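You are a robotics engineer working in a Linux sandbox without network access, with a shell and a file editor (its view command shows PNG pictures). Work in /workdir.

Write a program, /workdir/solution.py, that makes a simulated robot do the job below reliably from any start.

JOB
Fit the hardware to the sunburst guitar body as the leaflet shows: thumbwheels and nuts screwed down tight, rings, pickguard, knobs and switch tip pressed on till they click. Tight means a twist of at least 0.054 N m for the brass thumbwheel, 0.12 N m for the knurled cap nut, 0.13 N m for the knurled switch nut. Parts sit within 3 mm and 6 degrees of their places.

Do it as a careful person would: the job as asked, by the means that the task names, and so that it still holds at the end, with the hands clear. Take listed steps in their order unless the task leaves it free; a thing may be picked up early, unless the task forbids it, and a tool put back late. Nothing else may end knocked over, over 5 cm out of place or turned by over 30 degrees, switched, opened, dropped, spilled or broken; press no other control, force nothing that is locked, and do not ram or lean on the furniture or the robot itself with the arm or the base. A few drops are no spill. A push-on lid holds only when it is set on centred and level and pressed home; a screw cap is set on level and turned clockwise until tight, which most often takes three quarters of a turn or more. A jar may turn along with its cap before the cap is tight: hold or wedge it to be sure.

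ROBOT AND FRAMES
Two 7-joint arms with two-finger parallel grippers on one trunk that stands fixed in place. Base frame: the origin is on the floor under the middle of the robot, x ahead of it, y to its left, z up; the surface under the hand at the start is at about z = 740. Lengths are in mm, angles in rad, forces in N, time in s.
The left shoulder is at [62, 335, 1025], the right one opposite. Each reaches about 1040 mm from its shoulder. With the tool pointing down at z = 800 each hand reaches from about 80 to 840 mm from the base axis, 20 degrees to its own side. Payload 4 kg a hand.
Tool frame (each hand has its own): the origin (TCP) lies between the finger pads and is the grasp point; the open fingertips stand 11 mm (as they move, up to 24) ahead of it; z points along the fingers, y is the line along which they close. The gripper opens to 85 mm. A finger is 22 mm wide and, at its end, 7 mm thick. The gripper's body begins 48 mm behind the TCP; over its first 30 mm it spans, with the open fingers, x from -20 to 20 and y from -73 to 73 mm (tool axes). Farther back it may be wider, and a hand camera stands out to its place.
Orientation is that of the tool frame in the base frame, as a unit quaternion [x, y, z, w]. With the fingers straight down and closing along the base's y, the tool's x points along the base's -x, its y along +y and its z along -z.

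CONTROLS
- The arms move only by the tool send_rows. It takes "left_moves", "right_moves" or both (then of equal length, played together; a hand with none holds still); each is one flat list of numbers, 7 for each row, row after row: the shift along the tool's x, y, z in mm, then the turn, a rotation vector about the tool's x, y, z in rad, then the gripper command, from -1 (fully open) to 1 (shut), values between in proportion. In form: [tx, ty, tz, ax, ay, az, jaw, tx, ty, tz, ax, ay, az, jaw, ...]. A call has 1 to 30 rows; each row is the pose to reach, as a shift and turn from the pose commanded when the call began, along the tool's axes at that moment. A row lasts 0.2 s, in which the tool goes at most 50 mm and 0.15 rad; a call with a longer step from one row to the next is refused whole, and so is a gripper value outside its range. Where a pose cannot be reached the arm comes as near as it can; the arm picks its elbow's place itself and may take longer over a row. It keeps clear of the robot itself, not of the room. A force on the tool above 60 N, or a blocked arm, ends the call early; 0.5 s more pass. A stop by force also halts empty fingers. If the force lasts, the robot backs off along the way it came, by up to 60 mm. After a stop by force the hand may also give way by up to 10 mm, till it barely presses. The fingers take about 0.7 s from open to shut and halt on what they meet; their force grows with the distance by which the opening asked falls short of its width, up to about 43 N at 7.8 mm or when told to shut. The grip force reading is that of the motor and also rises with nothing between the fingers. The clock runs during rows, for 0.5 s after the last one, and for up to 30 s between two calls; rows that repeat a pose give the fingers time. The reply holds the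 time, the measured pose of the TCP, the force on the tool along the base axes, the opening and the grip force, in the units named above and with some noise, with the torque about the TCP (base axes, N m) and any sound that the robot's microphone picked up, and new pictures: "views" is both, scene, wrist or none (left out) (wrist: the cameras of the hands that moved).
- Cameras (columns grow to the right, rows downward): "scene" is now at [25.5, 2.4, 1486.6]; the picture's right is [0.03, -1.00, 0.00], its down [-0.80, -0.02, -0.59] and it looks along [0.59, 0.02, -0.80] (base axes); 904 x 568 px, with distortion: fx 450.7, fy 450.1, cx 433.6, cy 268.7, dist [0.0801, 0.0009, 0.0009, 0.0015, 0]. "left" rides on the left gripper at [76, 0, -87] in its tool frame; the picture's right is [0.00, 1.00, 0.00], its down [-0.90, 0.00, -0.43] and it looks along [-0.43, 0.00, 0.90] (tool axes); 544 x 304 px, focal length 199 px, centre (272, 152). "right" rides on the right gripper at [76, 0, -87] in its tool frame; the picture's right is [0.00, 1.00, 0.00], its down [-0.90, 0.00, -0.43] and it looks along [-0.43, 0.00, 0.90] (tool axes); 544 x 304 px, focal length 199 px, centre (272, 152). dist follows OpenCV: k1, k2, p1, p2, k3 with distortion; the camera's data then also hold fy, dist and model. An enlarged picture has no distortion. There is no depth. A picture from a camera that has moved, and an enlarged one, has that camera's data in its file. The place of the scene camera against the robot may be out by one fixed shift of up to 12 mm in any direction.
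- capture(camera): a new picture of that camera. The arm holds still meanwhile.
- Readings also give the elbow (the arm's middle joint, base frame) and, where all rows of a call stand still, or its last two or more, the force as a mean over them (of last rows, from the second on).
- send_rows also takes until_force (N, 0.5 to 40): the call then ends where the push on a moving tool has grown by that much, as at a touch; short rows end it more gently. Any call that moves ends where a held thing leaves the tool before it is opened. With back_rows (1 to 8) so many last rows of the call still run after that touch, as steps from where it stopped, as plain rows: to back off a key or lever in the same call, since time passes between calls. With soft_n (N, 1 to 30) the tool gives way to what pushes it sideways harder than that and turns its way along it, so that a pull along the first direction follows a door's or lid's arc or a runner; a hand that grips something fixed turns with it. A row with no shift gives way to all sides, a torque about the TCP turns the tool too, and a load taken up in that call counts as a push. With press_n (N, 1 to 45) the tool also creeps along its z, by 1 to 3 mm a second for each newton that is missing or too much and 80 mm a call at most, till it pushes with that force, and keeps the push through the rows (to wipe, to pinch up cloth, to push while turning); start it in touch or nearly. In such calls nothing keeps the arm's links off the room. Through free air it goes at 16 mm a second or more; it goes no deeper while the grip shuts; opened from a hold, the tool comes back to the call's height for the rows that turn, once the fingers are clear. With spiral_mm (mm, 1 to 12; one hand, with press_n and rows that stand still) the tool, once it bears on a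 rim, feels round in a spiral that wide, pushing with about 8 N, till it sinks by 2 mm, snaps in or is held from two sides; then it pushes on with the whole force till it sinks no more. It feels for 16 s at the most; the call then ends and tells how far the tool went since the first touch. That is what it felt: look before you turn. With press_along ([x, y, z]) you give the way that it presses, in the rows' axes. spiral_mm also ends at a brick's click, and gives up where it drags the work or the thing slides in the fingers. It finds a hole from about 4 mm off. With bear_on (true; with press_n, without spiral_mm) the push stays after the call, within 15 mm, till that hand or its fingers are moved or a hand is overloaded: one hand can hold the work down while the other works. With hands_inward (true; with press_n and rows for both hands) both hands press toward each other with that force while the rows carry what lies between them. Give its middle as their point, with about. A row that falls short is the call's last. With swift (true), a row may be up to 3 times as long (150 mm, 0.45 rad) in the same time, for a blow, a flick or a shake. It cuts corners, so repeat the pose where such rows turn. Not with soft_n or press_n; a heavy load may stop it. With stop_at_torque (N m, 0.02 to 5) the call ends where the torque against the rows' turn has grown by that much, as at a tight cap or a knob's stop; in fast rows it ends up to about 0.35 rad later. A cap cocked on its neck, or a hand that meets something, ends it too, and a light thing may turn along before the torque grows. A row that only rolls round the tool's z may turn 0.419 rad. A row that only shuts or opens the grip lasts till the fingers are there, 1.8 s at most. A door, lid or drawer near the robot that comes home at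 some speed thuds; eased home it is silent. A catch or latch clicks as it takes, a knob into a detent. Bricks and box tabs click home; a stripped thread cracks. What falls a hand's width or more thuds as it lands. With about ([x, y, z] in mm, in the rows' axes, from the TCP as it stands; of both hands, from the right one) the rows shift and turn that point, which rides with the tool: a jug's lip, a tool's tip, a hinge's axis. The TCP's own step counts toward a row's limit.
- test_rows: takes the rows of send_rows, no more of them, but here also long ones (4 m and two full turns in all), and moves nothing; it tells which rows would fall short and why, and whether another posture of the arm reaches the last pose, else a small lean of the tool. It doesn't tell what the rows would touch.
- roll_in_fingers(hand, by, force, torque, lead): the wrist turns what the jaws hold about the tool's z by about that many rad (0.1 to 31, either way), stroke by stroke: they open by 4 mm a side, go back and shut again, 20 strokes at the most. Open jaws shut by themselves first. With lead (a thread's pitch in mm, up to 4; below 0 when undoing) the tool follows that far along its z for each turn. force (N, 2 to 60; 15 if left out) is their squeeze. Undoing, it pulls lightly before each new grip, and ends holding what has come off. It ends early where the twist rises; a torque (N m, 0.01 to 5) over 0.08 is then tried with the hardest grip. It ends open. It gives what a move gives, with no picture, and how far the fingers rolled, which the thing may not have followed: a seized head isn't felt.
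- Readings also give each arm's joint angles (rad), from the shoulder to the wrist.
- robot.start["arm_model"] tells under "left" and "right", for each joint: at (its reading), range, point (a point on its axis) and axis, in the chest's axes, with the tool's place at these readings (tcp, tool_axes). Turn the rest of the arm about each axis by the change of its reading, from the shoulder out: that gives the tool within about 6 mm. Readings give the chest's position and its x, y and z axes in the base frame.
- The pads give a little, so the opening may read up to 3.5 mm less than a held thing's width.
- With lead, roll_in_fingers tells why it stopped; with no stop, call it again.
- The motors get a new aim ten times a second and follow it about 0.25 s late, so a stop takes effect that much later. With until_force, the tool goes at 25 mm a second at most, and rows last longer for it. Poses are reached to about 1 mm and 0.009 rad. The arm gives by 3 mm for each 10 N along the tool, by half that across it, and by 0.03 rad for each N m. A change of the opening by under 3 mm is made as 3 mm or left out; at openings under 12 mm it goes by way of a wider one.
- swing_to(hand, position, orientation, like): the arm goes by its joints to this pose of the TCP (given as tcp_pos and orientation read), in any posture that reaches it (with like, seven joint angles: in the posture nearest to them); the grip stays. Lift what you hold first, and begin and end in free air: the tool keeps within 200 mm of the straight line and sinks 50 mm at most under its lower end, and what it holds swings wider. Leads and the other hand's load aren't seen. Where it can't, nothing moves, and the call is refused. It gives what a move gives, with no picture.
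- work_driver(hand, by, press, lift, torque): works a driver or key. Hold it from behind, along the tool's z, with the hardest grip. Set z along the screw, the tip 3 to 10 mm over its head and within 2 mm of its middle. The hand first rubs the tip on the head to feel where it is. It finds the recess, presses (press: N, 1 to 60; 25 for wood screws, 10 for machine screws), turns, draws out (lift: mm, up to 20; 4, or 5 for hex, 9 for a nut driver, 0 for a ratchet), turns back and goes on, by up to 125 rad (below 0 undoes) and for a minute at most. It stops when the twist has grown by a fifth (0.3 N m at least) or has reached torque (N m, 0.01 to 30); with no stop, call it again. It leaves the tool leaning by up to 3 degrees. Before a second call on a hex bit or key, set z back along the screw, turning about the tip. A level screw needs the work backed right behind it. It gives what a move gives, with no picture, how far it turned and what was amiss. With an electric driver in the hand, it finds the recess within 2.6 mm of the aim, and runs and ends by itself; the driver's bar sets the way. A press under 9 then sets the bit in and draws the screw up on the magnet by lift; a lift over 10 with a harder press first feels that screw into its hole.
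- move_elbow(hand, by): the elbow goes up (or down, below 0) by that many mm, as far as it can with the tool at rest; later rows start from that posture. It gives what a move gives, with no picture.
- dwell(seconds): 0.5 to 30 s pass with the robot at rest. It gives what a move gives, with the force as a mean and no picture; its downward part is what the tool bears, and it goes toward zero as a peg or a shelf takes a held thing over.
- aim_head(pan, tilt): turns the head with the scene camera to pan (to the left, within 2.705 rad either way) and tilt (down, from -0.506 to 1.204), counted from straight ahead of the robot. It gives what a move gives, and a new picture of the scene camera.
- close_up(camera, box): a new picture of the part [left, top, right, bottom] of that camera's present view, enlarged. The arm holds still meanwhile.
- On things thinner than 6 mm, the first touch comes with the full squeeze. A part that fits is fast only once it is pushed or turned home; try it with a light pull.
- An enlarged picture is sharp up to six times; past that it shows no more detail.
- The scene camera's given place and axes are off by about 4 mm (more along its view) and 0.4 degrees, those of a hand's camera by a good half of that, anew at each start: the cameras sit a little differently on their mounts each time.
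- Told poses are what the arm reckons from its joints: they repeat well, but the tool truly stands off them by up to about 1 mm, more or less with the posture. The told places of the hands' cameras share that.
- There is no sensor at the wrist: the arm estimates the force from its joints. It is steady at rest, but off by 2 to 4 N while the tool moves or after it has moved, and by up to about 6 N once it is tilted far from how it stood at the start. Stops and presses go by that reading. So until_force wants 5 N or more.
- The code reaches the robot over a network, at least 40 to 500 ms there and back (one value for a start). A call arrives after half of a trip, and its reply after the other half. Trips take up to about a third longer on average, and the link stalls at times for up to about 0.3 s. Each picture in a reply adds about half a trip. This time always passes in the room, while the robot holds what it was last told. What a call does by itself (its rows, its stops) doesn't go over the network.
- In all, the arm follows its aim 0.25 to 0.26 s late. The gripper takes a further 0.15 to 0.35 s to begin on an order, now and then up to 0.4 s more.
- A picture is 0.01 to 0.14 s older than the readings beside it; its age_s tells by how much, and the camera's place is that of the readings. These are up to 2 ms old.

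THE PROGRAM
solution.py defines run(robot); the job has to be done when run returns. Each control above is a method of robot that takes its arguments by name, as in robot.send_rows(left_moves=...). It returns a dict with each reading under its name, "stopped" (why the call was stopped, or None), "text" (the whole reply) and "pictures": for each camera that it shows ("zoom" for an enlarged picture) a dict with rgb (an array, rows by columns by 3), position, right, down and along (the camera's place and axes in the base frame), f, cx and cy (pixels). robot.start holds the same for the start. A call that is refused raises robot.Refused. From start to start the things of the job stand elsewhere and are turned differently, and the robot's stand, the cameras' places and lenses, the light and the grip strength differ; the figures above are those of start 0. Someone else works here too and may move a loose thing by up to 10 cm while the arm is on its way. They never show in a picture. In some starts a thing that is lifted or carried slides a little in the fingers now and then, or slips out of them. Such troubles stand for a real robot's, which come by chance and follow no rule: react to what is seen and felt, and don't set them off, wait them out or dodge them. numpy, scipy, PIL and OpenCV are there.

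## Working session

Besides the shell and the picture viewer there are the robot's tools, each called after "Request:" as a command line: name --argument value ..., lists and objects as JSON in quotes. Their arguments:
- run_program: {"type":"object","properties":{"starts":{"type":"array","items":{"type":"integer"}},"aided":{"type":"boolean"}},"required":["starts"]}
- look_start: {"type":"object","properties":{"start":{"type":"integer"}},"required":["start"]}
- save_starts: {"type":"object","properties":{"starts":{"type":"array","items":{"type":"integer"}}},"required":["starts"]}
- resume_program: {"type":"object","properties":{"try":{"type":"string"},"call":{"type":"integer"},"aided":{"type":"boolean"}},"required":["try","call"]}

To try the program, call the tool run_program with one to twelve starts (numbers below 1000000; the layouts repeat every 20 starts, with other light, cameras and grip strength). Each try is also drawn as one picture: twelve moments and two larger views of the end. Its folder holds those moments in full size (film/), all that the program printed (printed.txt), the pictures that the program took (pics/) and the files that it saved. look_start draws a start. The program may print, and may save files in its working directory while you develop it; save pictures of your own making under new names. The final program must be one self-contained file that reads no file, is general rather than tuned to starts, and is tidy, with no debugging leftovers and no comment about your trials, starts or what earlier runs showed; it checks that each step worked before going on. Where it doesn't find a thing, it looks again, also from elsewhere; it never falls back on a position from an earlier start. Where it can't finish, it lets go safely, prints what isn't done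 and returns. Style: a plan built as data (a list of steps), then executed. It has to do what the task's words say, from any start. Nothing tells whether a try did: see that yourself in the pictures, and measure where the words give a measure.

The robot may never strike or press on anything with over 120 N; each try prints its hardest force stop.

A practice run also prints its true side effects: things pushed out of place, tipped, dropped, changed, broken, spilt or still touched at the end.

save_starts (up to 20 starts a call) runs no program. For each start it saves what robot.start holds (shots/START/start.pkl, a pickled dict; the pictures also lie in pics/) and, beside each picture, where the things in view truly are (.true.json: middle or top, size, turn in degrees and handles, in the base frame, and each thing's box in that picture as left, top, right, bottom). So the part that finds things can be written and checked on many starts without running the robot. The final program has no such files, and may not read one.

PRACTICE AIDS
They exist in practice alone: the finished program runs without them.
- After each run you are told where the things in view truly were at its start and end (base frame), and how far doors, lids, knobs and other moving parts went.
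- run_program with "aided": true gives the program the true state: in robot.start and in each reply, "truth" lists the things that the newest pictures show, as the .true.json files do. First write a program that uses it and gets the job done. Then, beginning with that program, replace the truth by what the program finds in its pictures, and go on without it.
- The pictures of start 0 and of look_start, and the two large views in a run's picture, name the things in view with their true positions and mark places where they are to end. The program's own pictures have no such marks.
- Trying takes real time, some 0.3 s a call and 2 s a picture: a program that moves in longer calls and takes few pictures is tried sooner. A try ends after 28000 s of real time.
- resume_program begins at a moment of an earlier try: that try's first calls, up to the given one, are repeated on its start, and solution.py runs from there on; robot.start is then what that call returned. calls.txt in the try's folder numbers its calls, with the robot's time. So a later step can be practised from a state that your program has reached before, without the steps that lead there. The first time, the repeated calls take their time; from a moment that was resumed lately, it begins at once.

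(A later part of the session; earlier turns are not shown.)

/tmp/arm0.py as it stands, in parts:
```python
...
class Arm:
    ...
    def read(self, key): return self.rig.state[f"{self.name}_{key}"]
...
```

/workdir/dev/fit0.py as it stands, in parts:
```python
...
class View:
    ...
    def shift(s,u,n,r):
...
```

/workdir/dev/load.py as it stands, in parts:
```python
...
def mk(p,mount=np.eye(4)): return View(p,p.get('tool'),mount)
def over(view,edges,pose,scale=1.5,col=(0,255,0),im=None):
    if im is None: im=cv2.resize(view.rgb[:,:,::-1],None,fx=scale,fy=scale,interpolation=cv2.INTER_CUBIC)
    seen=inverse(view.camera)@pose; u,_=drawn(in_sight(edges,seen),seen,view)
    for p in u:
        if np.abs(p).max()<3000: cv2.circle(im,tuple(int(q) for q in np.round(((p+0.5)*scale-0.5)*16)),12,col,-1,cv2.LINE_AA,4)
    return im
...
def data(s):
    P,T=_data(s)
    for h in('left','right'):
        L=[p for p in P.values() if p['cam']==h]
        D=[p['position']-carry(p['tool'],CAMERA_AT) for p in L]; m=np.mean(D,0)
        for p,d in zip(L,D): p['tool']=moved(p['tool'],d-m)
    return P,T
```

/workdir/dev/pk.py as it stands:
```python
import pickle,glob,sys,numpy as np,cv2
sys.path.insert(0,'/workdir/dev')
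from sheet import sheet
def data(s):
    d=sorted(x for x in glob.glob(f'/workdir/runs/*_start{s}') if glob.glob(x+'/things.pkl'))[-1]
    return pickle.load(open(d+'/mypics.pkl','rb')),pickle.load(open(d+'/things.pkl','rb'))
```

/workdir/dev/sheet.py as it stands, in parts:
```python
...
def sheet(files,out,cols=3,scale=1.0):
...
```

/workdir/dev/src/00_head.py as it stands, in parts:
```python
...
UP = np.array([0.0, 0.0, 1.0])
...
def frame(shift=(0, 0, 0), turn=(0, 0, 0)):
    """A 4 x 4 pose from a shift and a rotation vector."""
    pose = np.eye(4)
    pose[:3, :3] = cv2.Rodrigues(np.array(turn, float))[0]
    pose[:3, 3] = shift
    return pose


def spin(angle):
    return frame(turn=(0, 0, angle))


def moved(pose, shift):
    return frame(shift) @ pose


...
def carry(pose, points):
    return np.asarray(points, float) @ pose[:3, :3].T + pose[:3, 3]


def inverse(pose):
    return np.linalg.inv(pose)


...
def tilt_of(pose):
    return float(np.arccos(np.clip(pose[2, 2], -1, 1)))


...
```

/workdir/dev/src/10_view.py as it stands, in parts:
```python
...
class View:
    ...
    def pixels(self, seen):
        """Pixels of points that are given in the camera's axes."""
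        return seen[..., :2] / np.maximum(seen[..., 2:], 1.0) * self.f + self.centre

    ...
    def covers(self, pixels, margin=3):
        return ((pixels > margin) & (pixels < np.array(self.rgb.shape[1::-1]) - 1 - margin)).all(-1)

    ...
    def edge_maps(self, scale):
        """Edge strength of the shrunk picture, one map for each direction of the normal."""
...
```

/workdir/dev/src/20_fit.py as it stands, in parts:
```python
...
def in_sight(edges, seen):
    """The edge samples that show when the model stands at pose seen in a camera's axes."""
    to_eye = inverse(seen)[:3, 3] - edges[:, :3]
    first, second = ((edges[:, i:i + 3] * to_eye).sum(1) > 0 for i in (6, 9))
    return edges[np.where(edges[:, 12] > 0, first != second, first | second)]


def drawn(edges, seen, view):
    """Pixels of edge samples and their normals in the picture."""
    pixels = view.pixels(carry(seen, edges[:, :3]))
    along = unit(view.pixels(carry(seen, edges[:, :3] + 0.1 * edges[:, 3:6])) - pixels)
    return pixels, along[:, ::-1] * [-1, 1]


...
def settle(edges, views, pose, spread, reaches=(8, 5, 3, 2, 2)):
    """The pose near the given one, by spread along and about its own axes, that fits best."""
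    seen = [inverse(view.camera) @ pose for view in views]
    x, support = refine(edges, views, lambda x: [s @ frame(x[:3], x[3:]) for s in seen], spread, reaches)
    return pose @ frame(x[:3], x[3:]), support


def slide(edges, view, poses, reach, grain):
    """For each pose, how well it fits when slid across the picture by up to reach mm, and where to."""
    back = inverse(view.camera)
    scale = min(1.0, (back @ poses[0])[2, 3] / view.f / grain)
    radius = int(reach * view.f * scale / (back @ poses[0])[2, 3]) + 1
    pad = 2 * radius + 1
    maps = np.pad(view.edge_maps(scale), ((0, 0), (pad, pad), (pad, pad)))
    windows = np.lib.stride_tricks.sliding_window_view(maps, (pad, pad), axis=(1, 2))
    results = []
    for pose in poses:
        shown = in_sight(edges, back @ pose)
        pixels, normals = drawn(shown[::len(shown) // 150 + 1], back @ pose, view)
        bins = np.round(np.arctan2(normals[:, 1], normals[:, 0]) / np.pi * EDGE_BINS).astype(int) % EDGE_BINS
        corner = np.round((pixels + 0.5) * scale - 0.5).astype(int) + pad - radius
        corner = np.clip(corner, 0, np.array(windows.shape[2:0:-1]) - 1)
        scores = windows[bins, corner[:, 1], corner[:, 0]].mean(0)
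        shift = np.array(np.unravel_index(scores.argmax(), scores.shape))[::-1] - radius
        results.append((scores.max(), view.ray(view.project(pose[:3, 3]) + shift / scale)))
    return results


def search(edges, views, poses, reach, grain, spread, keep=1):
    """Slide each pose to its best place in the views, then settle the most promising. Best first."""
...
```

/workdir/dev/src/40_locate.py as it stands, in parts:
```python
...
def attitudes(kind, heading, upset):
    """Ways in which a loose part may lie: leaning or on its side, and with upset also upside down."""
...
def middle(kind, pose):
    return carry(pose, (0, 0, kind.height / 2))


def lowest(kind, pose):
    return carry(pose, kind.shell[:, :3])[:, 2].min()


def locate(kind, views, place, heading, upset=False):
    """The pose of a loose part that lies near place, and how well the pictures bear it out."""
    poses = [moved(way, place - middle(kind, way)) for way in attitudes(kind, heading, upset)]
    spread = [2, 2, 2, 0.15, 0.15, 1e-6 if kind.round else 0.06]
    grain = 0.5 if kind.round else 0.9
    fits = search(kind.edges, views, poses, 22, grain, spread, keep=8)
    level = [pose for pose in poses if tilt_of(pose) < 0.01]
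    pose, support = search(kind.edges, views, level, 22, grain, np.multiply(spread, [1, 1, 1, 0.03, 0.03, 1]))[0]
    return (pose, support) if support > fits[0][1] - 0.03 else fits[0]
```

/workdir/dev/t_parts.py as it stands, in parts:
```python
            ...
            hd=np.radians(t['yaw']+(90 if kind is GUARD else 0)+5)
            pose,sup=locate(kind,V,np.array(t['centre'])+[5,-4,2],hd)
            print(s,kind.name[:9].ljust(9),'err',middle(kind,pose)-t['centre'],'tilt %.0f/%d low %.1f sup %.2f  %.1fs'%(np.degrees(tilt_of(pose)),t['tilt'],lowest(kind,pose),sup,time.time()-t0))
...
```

```bash
cd /workdir/dev; python3 - <<'E'
from load import *
ims=[]
for s,h in ((3,'right'),(3,'left'),(16,'left')):
    P,T=data(s); body=frame(T['off']+[556,-6,740])
    for k in range(3):
        v=mk(P[f'cal_{h}_{k}'])
        heights = [moved(body, rise * UP) for rise in (-5, -2.5, 0, 2.5, 5)]
        r=search(BODY_EDGES,[v],heights,30,0.8,[3,3,2,.005,.005,.015],keep=3)
        print(s,h,k,[(np.round(p[:3,3]-body[:3,3],1).tolist(),round(q,2)) for p,q in r])
        ims.append((f'{s}{h}',over(v,BODY_EDGES[::2],r[0][0],1)))
sheet(ims,'/tmp/s.png',3)
E
```

```text
3 right 0 [([-11.9, 10.7, -6.4], 0.41), ([-18.2, 9.6, 1.7], 0.37), ([-15.9, 12.7, -1.3], 0.33)]
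3 right 1 [([-6.4, 7.3, 3.9], 0.83), ([-6.4, 7.4, 4.0], 0.83), ([-9.2, 10.1, -3.6], 0.43)]
3 right 2 [([-7.9, 2.4, 3.9], 0.65), ([-10.3, 5.0, -0.3], 0.43), ([-10.6, 5.8, -2.0], 0.36)]
3 left 0 [([-9.1, 3.8, -0.8], 0.48), ([-12.7, 5.1, 2.7], 0.4), ([-13.1, 5.0, 2.5], 0.39)]
3 left 1 [([-5.8, 6.4, -2.9], 0.75), ([-5.7, 6.3, -2.8], 0.74), ([-5.4, 4.7, -1.2], 0.5)]
3 left 2 [([-15.6, 6.7, -2.8], 0.37), ([-15.3, 8.9, -0.5], 0.35), ([-14.9, 10.8, 1.6], 0.27)]
16 left 0 [([-10.9, 5.5, 4.8], 0.48), ([-15.2, 6.6, 7.2], 0.4), ([-9.9, 8.7, -3.8], 0.36)]
16 left 1 [([-5.2, 4.9, 0.7], 0.64), ([-5.8, 5.1, -0.7], 0.59), ([-7.2, 5.9, -6.1], 0.49)]
16 left 2 [([-10.6, 12.0, 8.1], 0.38), ([-13.2, 6.1, 1.5], 0.36), ([-12.9, 9.8, 5.6], 0.32)]
```

View /tmp/s.png

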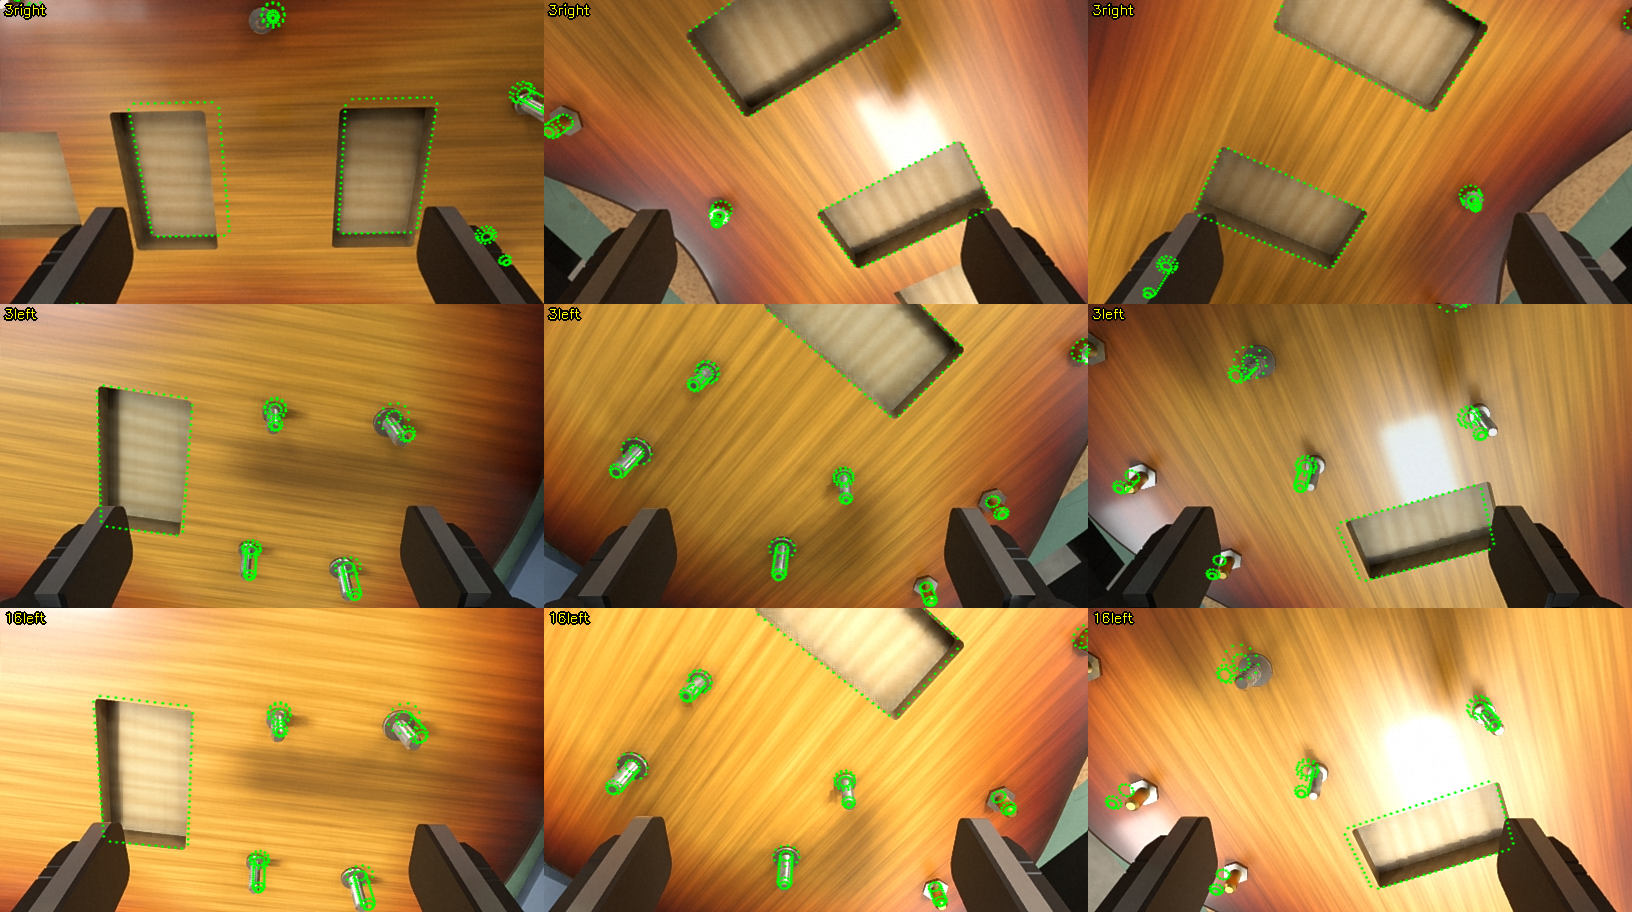

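```bash
cd /workdir/dev; python3 - <<'E'
import re
s=open('src/20_fit.py').read()
s=s[:s.index('def slide(')]+'''def lattice(reach, step, rises=(0,)):
    """Level shifts within reach, at each of the rises."""
    marks = np.arange(-(reach // step), reach // step + 1) * step
    return np.array([(x, y, z) for x in marks for y in marks if np.hypot(x, y) <= reach for z in rises], float)


def scan(edges, view, poses, shifts, grain):
    """How much edge the picture, seen at about grain mm a pixel, has under each pose with each shift."""
    back = inverse(view.camera)
    depth = np.clip(carry(back @ poses[0], edges[:, :3])[:, 2].mean(), 100, None)
    scale = min(1.0, depth / view.f / grain)
    maps = np.pad(view.edge_maps(scale), ((0, 0), (1, 1), (0, 0)))
    rows, stack = maps.shape[1], np.vstack(maps)
    steps = (shifts @ back[:3, :3].T).T.astype(np.float32)[:, None]
    cx, cy = ((view.centre + 0.5) * scale - 0.5).astype(np.float32)
    scores = np.zeros((len(poses), len(shifts)))
    for i, pose in enumerate(poses):
        shown = in_sight(edges, back @ pose)
        shown = shown[view.covers(view.pixels(carry(back @ pose, shown[:, :3])))]
        shown = shown[::len(shown) // min(400, max(90, 3000 // len(poses))) + 1]
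        if len(shown) >= 10:
            normals = drawn(shown, back @ pose, view)[1]
            bins = np.round(np.arctan2(normals[:, 1], normals[:, 0]) / np.pi * EDGE_BINS) % EDGE_BINS
            x, y, z = carry(back @ pose, shown[:, :3]).T.astype(np.float32)[:, :, None] + steps
            zoom = np.float32(view.f * scale) / z
            down = np.clip(y * zoom + (cy + 1), 0, rows - 1) + (rows * bins[:, None]).astype(np.float32)
            scores[i] = cv2.remap(stack, x * zoom + cx, down, cv2.INTER_LINEAR).mean(0)
    return scores


def search(edges, views, poses, shifts, grain, spread, keep=1):
    """Try the poses with all shifts and settle the most promising. Returns the best pose and its support."""
    scores = sum(scan(edges, view, poses, shifts, grain) for view in views)
    starts = [moved(poses[i], shifts[scores[i].argmax()]) for i in np.argsort(-scores.max(1))[:keep]]
    return max((settle(edges, views, start, spread) for start in starts), key=lambda fit: fit[1])
'''
open('src/20_fit.py','w').write(s)
s=open('src/40_locate.py').read()
s=s.replace('''    heights = [moved(body, rise * UP) for rise in (-5, -2.5, 0, 2.5, 5)]
    loose = [3, 3, 2, 0.005, 0.005, 0.015]
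    singles = [search(BODY_EDGES, [view], heights, 30, 0.8, loose, keep=3)[0][0] for view in views]
''','''    guesses = [moved(body, rise * UP) @ spin(turn) for rise in (-6, -3, 0, 3, 6) for turn in (-0.02, 0, 0.02)]
    loose = [2, 2, 2, 0.005, 0.005, 0.01]
    singles = [search(BODY_EDGES, [view], guesses, lattice(32, 1.2), 0.9, loose, keep=3)[0] for view in views]
''')
s=s[:s.index('def locate(')]+'''def locate(kind, views, place, heading, floors, upset=False):
    """The pose of a loose part that rests on one of the floors near place, and how well the pictures bear it out."""
    poses = [moved(way, np.r_[(place - middle(kind, way))[:2], -lowest(kind, way)])
             for way in attitudes(kind, heading, upset)]
    level = [pose for pose in poses if tilt_of(pose) < 0.01]
    grain = 0.7 if kind.round else 1.0
    shifts = lattice(20, 1.3 * grain, floors)
    yaw = 1e-6 if kind.round else 0.05
    flat = search(kind.edges, views, level, shifts, grain, [1, 1, 0.3, 0.004, 0.004, yaw], keep=2)
    free = search(kind.edges, views, poses, shifts, grain, [1, 1, 1, 0.12, 0.12, yaw], keep=8)
    return flat if flat[1] > free[1] - 0.04 else free
'''
open('src/40_locate.py','w').write(s)
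s=open('t_parts.py').read()
s=s.replace("[5,-4,2],hd)","[5,-4,2],hd,(740,748,755.5) if kind in(WHEEL,WASHER,NUT,GUARD) else (740,748))")
open('t_parts.py','w').write(s)
E
rm -f /tmp/mounts*; time python3 t_parts.py 3,4,16
```

```text
3 right [-1.05  0.97  4.73] [0.16 1.09 1.13] [452.44   0.3  740.  ] -0.3 0.7
3 left [ 2.64  1.26 -2.53] [-2.62 -0.9  -0.76] [453.03   0.18 740.  ] 3.9 0.74
3 thumbwhee err [-13.62  -9.23 -10.38] tilt 29/0 low 740.3 sup 0.09  1.1s
3 thumbwhee err [-13.61  -9.   -14.99] tilt 0/0 low 740.0 sup 0.06  1.0s
3 switch nu err [-13.78  -9.16 -14.99] tilt 0/0 low 740.0 sup 0.07  1.0s
3 switch wa err [-14.61  -9.66 -11.03] tilt 14/0 low 740.1 sup 0.11  1.1s
3 gold knob err [-14.19  -9.42  -8.77] tilt 0/0 low 740.0 sup 0.08  1.1s
3 gold knob err [-14.41  -9.42  -8.78] tilt 0/0 low 740.0 sup 0.07  1.1s
3 cap nut   err [-14.04  -9.27  -0.01] tilt 0/0 low 740.0 sup 0.05  1.1s
3 bridge    err [-0.2  -0.39 -2.65] tilt 0/0 low 739.8 sup 0.62  4.4s
3 cap nut   err [-14.26  -9.34  -0.01] tilt 0/0 low 740.0 sup 0.05  1.3s
3 tailpiece err [-0.09 -0.14  0.65] tilt 8/7 low 740.2 sup 0.64  4.1s
3 black kno err [-14.54  -9.61  -0.78] tilt 0/0 low 740.0 sup 0.09  1.3s
3 pickguard err [-0.92 -3.74 -0.04] tilt 0/0 low 755.4 sup 0.76  4.6s
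3 pickup ri err [-0.24 -0.7   0.02] tilt 0/0 low 740.0 sup 0.86  4.4s
3 pickup    err [ 0.27 -0.12 -0.13] tilt 0/0 low 740.1 sup 0.66  4.8s
3 pickup    err [-0.36 -0.28 -0.26] tilt 0/0 low 748.0 sup 0.70  4.7s
3 pickup ri err [-13.63  -5.78   0.03] tilt 0/0 low 740.0 sup 0.19  1.6s
4 right [-1.49 -1.67 -3.  ] [-2.64 -2.08 -1.82] [ 552.55 -100.26  740.  ] 0.8 0.81
4 left [-0.91  0.84  4.43] [ 0.6  -0.97  0.03] [552.9  -99.85 740.  ] -4.0 0.76
4 cap nut   err [-13.98  -9.18  -1.98] tilt 0/90 low 740.0 sup 0.10  1.2s
4 thumbwhee err [-13.49  -8.96 -14.99] tilt 0/0 low 740.0 sup 0.04  1.3s
4 thumbwhee err [-13.85  -8.96 -15.  ] tilt 0/0 low 740.0 sup 0.05  1.3s
4 switch nu err [-13.55  -8.96 -14.98] tilt 0/0 low 740.0 sup 0.05  1.3s
4 switch wa err [-14.28  -9.71 -15.2 ] tilt 0/0 low 740.0 sup 0.07  1.2s
4 bridge    err [-0.12 -0.   -2.66] tilt 0/0 low 747.8 sup 0.66  4.6s
4 gold knob err [-14.21  -9.7   -8.77] tilt 0/0 low 740.0 sup 0.07  1.4s
4 tailpiece err [-14.31  -7.17   8.56] tilt 20/0 low 738.3 sup 0.33  1.6s
4 gold knob err [-13.98  -9.34  -0.78] tilt 0/0 low 740.0 sup 0.05  1.4s
4 cap nut   err [-13.58  -9.12   0.02] tilt 0/0 low 740.0 sup 0.06  1.3s
4 black kno err [-14.16  -9.34  -4.78] tilt 0/24 low 740.0 sup 0.05  1.2s
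4 pickguard err [ 0.29 -3.47 -0.14] tilt 0/0 low 755.3 sup 0.81  4.5s
4 pickup    err [-13.91  -7.6   10.  ] tilt 17/0 low 741.7 sup 0.24  1.7s
4 pickup ri err [ 0.35  0.1  -0.27] tilt 0/0 low 747.7 sup 0.81  4.5s
4 pickup ri err [ 0.29  0.08 -0.27] tilt 0/0 low 747.7 sup 0.81  4.2s
4 pickup    err [ 0.75  0.07 -0.23] tilt 0/0 low 740.0 sup 0.65  5.0s
16 right [ 0.13  2.13 -0.97] [ 1.57 -2.75 -2.13] [552.96 -99.65 740.  ] 7.6 0.72
16 left [0.51 0.52 2.9 ] [ 1.24  1.25 -1.06] [553.07 -99.58 740.  ] -3.1 0.73
16 gold knob err [-14.41  -9.05  -5.79] tilt 0/75 low 740.0 sup 0.11  1.3s
16 thumbwhee err [-14.09  -9.17 -15.  ] tilt 0/0 low 740.0 sup 0.09  1.3s
16 switch wa err [-13.74  -9.25 -15.17] tilt 0/0 low 740.0 sup 0.10  1.2s
16 switch nu err [-14.16  -9.64 -15.02] tilt 0/0 low 740.0 sup 0.07  1.3s
16 black kno err [-14.02  -9.34  -8.75] tilt 0/0 low 740.0 sup 0.10  1.3s
16 cap nut   err [-14.04  -9.49  -7.98] tilt 0/0 low 740.0 sup 0.07  1.3s
16 bridge    err [-0.62  1.1  -1.92] tilt 7/7 low 740.0 sup 0.71  3.0s
16 cap nut   err [-14.15  -9.46  -0.  ] tilt 0/0 low 740.0 sup 0.11  1.3s
16 thumbwhee err [-14.2  -9.3 -15. ] tilt 0/0 low 740.0 sup 0.07  1.2s
16 gold knob err [-14.06  -9.18  -0.78] tilt 0/0 low 740.0 sup 0.13  1.2s
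16 tailpiece err [ 0.71 -0.72 -0.01] tilt 0/0 low 740.0 sup 0.55  3.9s
16 pickup    err [ 0.01  0.19 -0.38] tilt 0/0 low 747.8 sup 0.68  4.4s
16 pickup    err [-0.21 -0.01 -0.48] tilt 0/0 low 739.7 sup 0.65  4.9s
16 pickup ri err [-0.49  0.69 -0.29] tilt 0/0 low 739.7 sup 0.80  4.4s
16 pickguard err [-0.47 -3.16  0.07] tilt 0/0 low 755.5 sup 0.75  4.8s
16 pickup ri err [-13.36  -8.06   7.25] tilt 9/0 low 740.3 sup 0.30  1.5s
real	2m12.142s
user	1m52.595s
sys	0m14.133s
```

View /tmp/s.png

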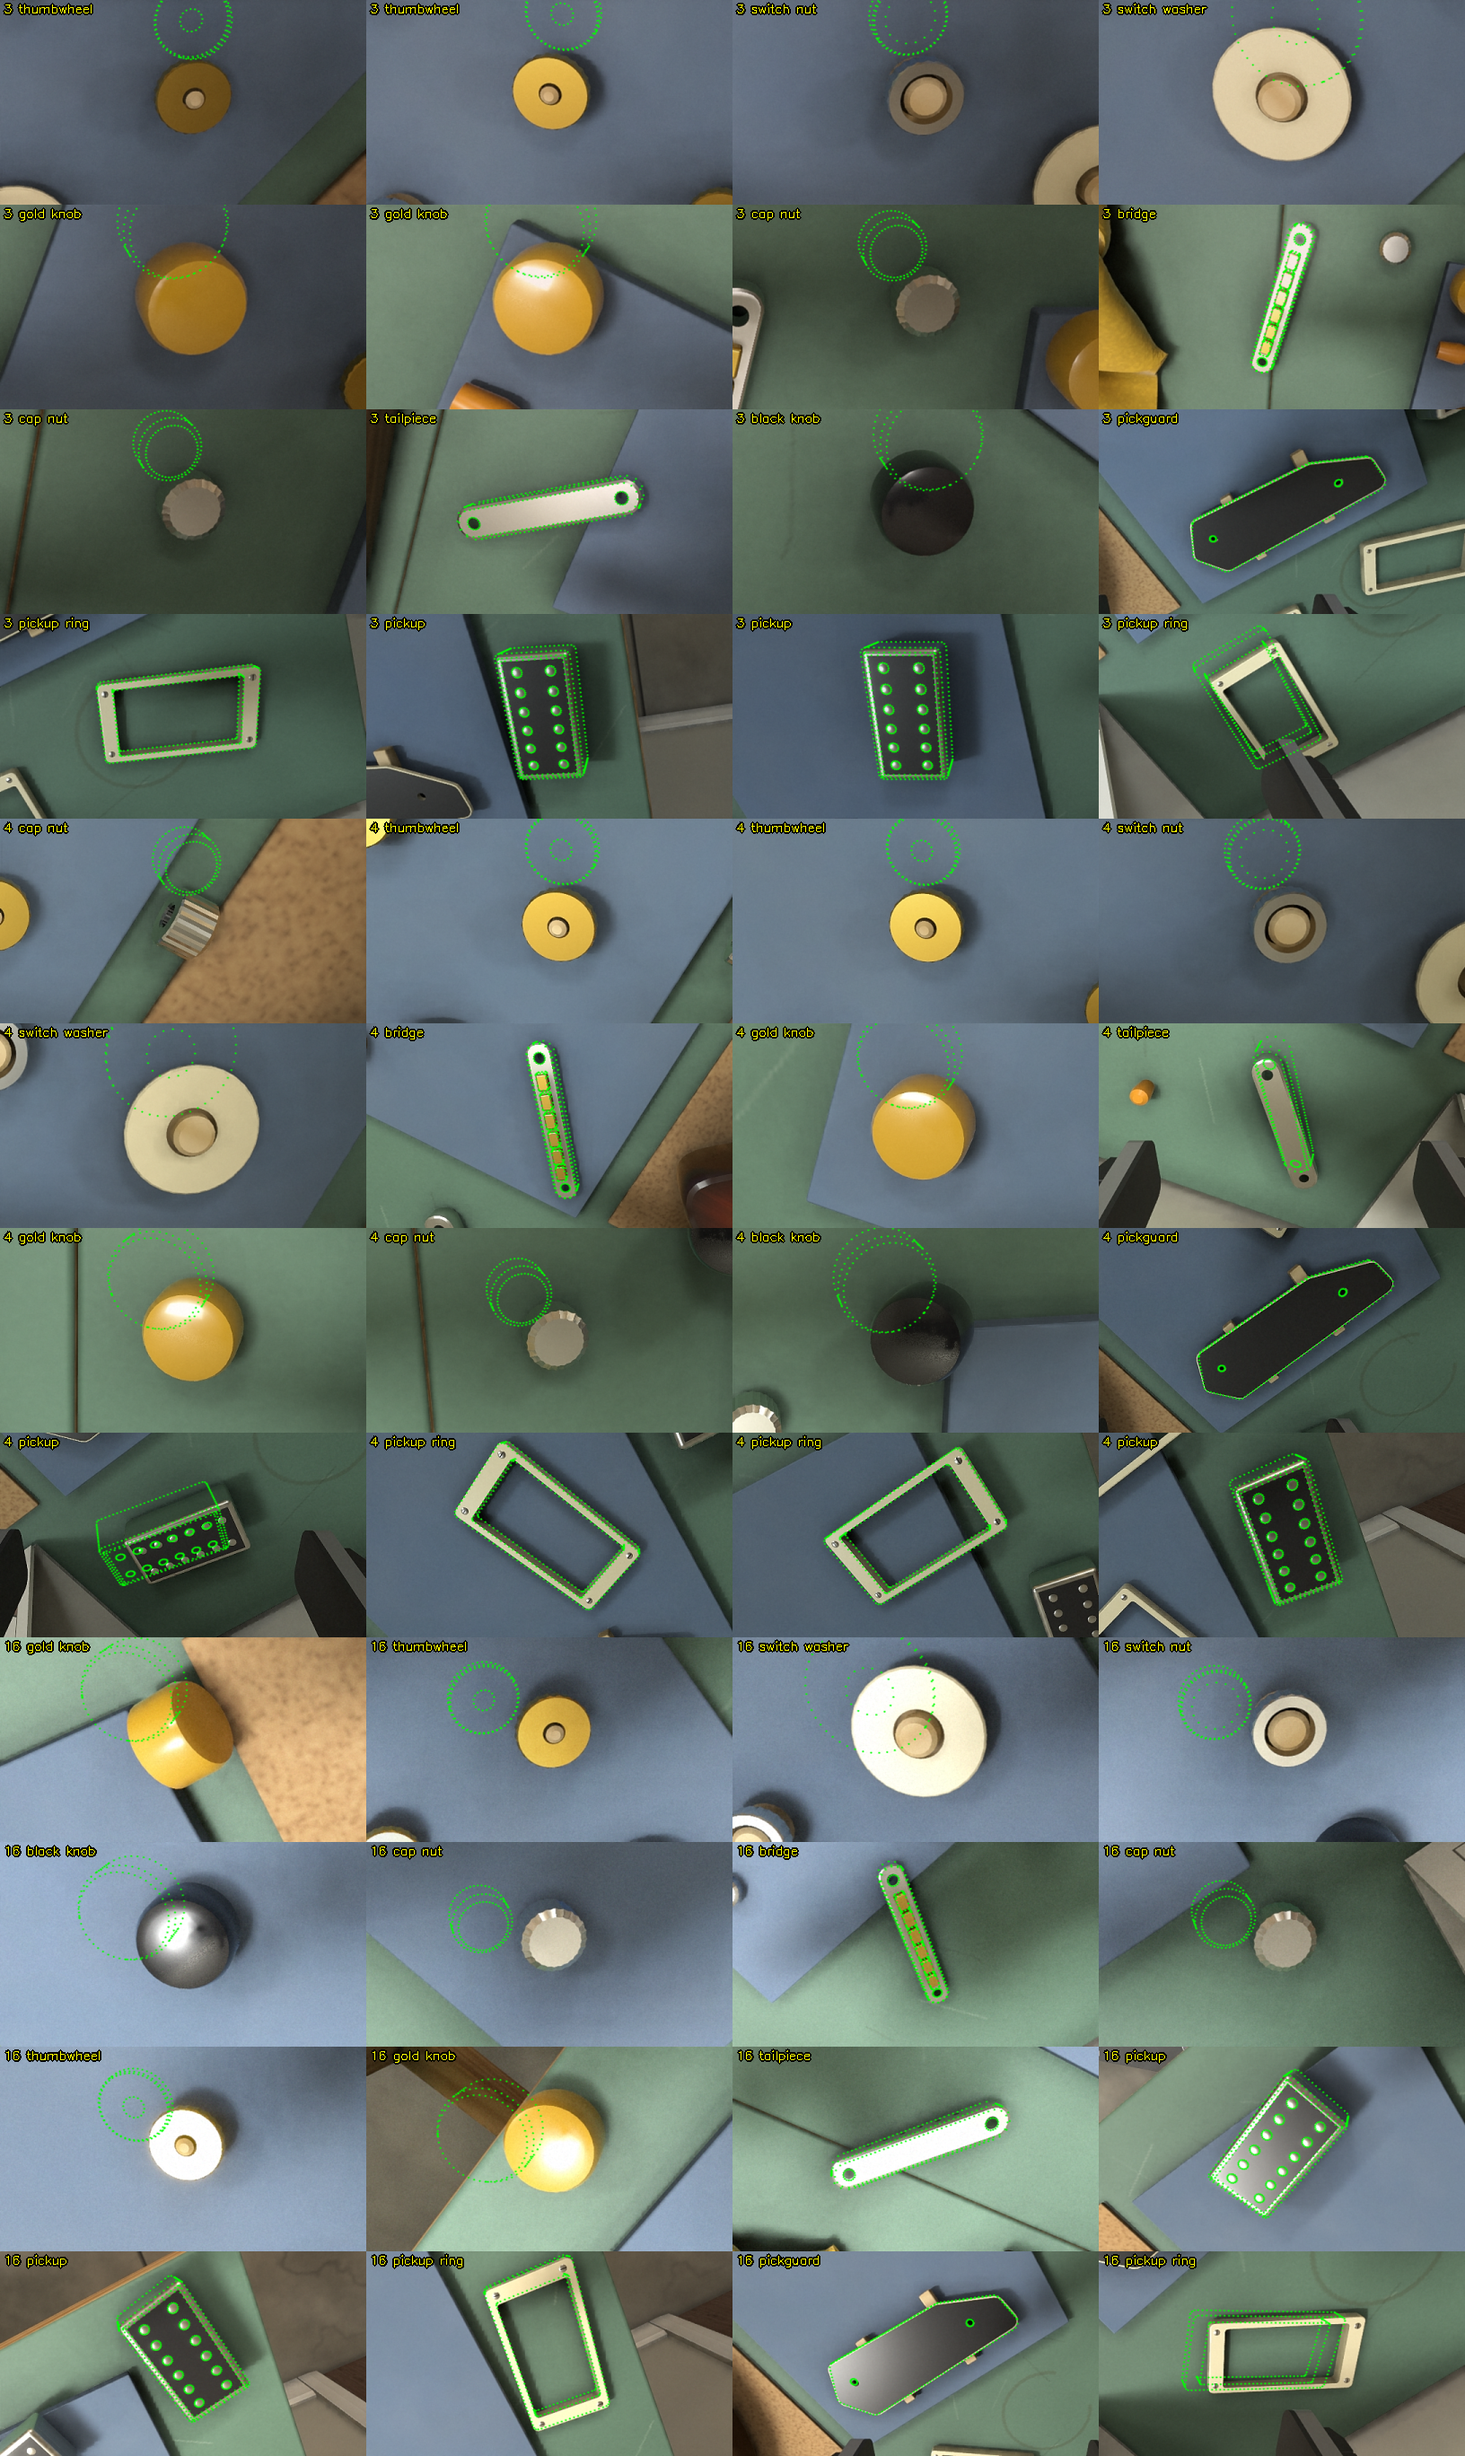

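```bash
cd /workdir/dev; sed -i 's/\[:2\], -lowest(kind, way)\])/[:2], TABLE - lowest(kind, way)])/; s/shifts = lattice(20, 1.3 \* grain, floors)/shifts = lattice(20, 1.3 * grain, np.subtract(floors, TABLE))/' src/40_locate.py; export OMP_NUM_THREADS=1 OPENBLAS_NUM_THREADS=1; time python3 t_parts.py 3,4,16 | awk '{print}' | sed 's/err //; s/tilt //' | paste - - | cut -c1-170
```

```text
3 thumbwhee [-0.13  0.28  0.09] 0/0 low 755.1 sup 0.68  6.1s	3 thumbwhee [-0.05  0.35  0.02] 0/0 low 755.0 sup 0.66  5.4s
3 switch nu [-0.38  0.24  0.49] 0/0 low 755.5 sup 0.66  6.0s	3 switch wa [-0.11  0.24  0.2 ] 0/0 low 755.4 sup 0.54  6.5s
3 gold knob [ 0.05  0.3  -0.87] 0/0 low 747.9 sup 0.60  4.1s	3 gold knob [-0.15  0.1  -0.59] 0/0 low 748.2 sup 0.70  3.9s
3 cap nut   [0.12 0.3  0.07] 0/0 low 740.1 sup 0.57  4.2s	3 bridge    [-0.2  -0.39 -2.65] 0/0 low 739.8 sup 0.62  3.9s
3 cap nut   [-0.35  0.21  0.13] 0/0 low 740.1 sup 0.54  4.0s	3 tailpiece [ 0.02 -0.16  0.46] 8/7 low 740.2 sup 0.65  3.3s
3 black kno [-0.15  0.04 -0.59] 0/0 low 740.2 sup 0.67  3.9s	3 pickguard [-0.92 -3.74 -0.04] 0/0 low 755.4 sup 0.76  3.6s
3 pickup ri [-0.24 -0.7   0.01] 0/0 low 740.0 sup 0.86  3.9s	3 pickup    [ 0.27 -0.12 -0.13] 0/0 low 740.1 sup 0.66  4.2s
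3 pickup    [-0.36 -0.28 -0.26] 0/0 low 748.0 sup 0.70  4.1s	3 pickup ri [-0.48 -0.66 -0.3 ] 0/0 low 739.6 sup 0.79  3.9s
4 cap nut   [-1.19  0.5  -1.11] 15/90 low 739.1 sup 0.42  4.3s	4 thumbwhee [-0.27  0.17  0.24] 0/0 low 755.2 sup 0.58  5.9s
4 thumbwhee [-0.21  0.14  0.36] 0/0 low 755.4 sup 0.60  5.7s	4 switch nu [-0.5   0.1   0.32] 0/0 low 755.3 sup 0.69  6.0s
4 switch wa [-0.55  0.18  0.07] 0/0 low 755.3 sup 0.74  6.9s	4 bridge    [-0.12 -0.   -2.66] 0/0 low 747.8 sup 0.66  4.0s
4 gold knob [-0.4  -0.04 -0.5 ] 0/0 low 748.3 sup 0.65  4.3s	4 tailpiece [-0.79 -0.27 -0.21] 0/0 low 739.7 sup 0.60  3.4s
4 gold knob [-0.7  -0.4  -0.91] 0/0 low 739.9 sup 0.55  3.5s	4 cap nut   [-0.9   0.16 -0.17] 0/0 low 739.8 sup 0.57  3.8s
4 black kno [-0.56 -0.12 -0.62] 23/24 low 739.8 sup 0.66  3.9s	4 pickguard [ 0.29 -3.47 -0.14] 0/0 low 755.3 sup 0.81  3.9s
4 pickup    [ 0.84 -0.6  -0.35] 0/0 low 739.9 sup 0.75  3.7s	4 pickup ri [ 0.35  0.1  -0.27] 0/0 low 747.7 sup 0.81  3.2s
4 pickup ri [ 0.28  0.06 -0.25] 0/0 low 747.7 sup 0.81  3.1s	4 pickup    [ 0.75  0.07 -0.23] 0/0 low 740.0 sup 0.65  3.5s
16 gold knob [-0.27 -0.67  0.34] 75/75 low 739.5 sup 0.67  3.3s	16 thumbwhee [ 0.19 -0.15  0.37] 0/0 low 755.4 sup 0.56  4.7s
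16 switch wa [ 0.4  -0.49 -2.13] 4/0 low 751.9 sup 0.61  5.9s	16 switch nu [ 0.39 -0.03 -1.02] 3/0 low 753.5 sup 0.60  5.0s
16 black kno [ 0.03 -0.24 -1.13] 0/0 low 747.6 sup 0.62  3.5s	16 cap nut   [-0.62  0.64  3.08] 8/0 low 750.1 sup 0.49  3.6s
16 bridge    [-0.62  1.1  -1.92] 7/7 low 740.0 sup 0.71  2.8s	16 cap nut   [-0.76  0.55  1.86] 6/0 low 741.1 sup 0.51  2.9s
16 thumbwhee [ 0.27 -0.34 -0.47] 2/0 low 754.1 sup 0.55  4.0s	16 gold knob [ 0.23  0.25 -1.34] 3/0 low 738.9 sup 0.55  3.0s
16 tailpiece [ 0.71 -0.72 -0.01] 0/0 low 740.0 sup 0.55  3.0s	16 pickup    [ 0.01  0.19 -0.38] 0/0 low 747.8 sup 0.68  3.1s
16 pickup    [-0.21 -0.01 -0.48] 0/0 low 739.7 sup 0.65  2.9s	16 pickup ri [-0.48  0.69 -0.28] 0/0 low 739.7 sup 0.80  2.9s
16 pickguard [-0.47 -3.16  0.07] 0/0 low 755.5 sup 0.75  3.0s	16 pickup ri [ 0.7  -0.51 -0.24] 0/0 low 739.7 sup 0.73  3.2s
real	3m21.924s
user	2m54.684s
sys	0m21.918s
```

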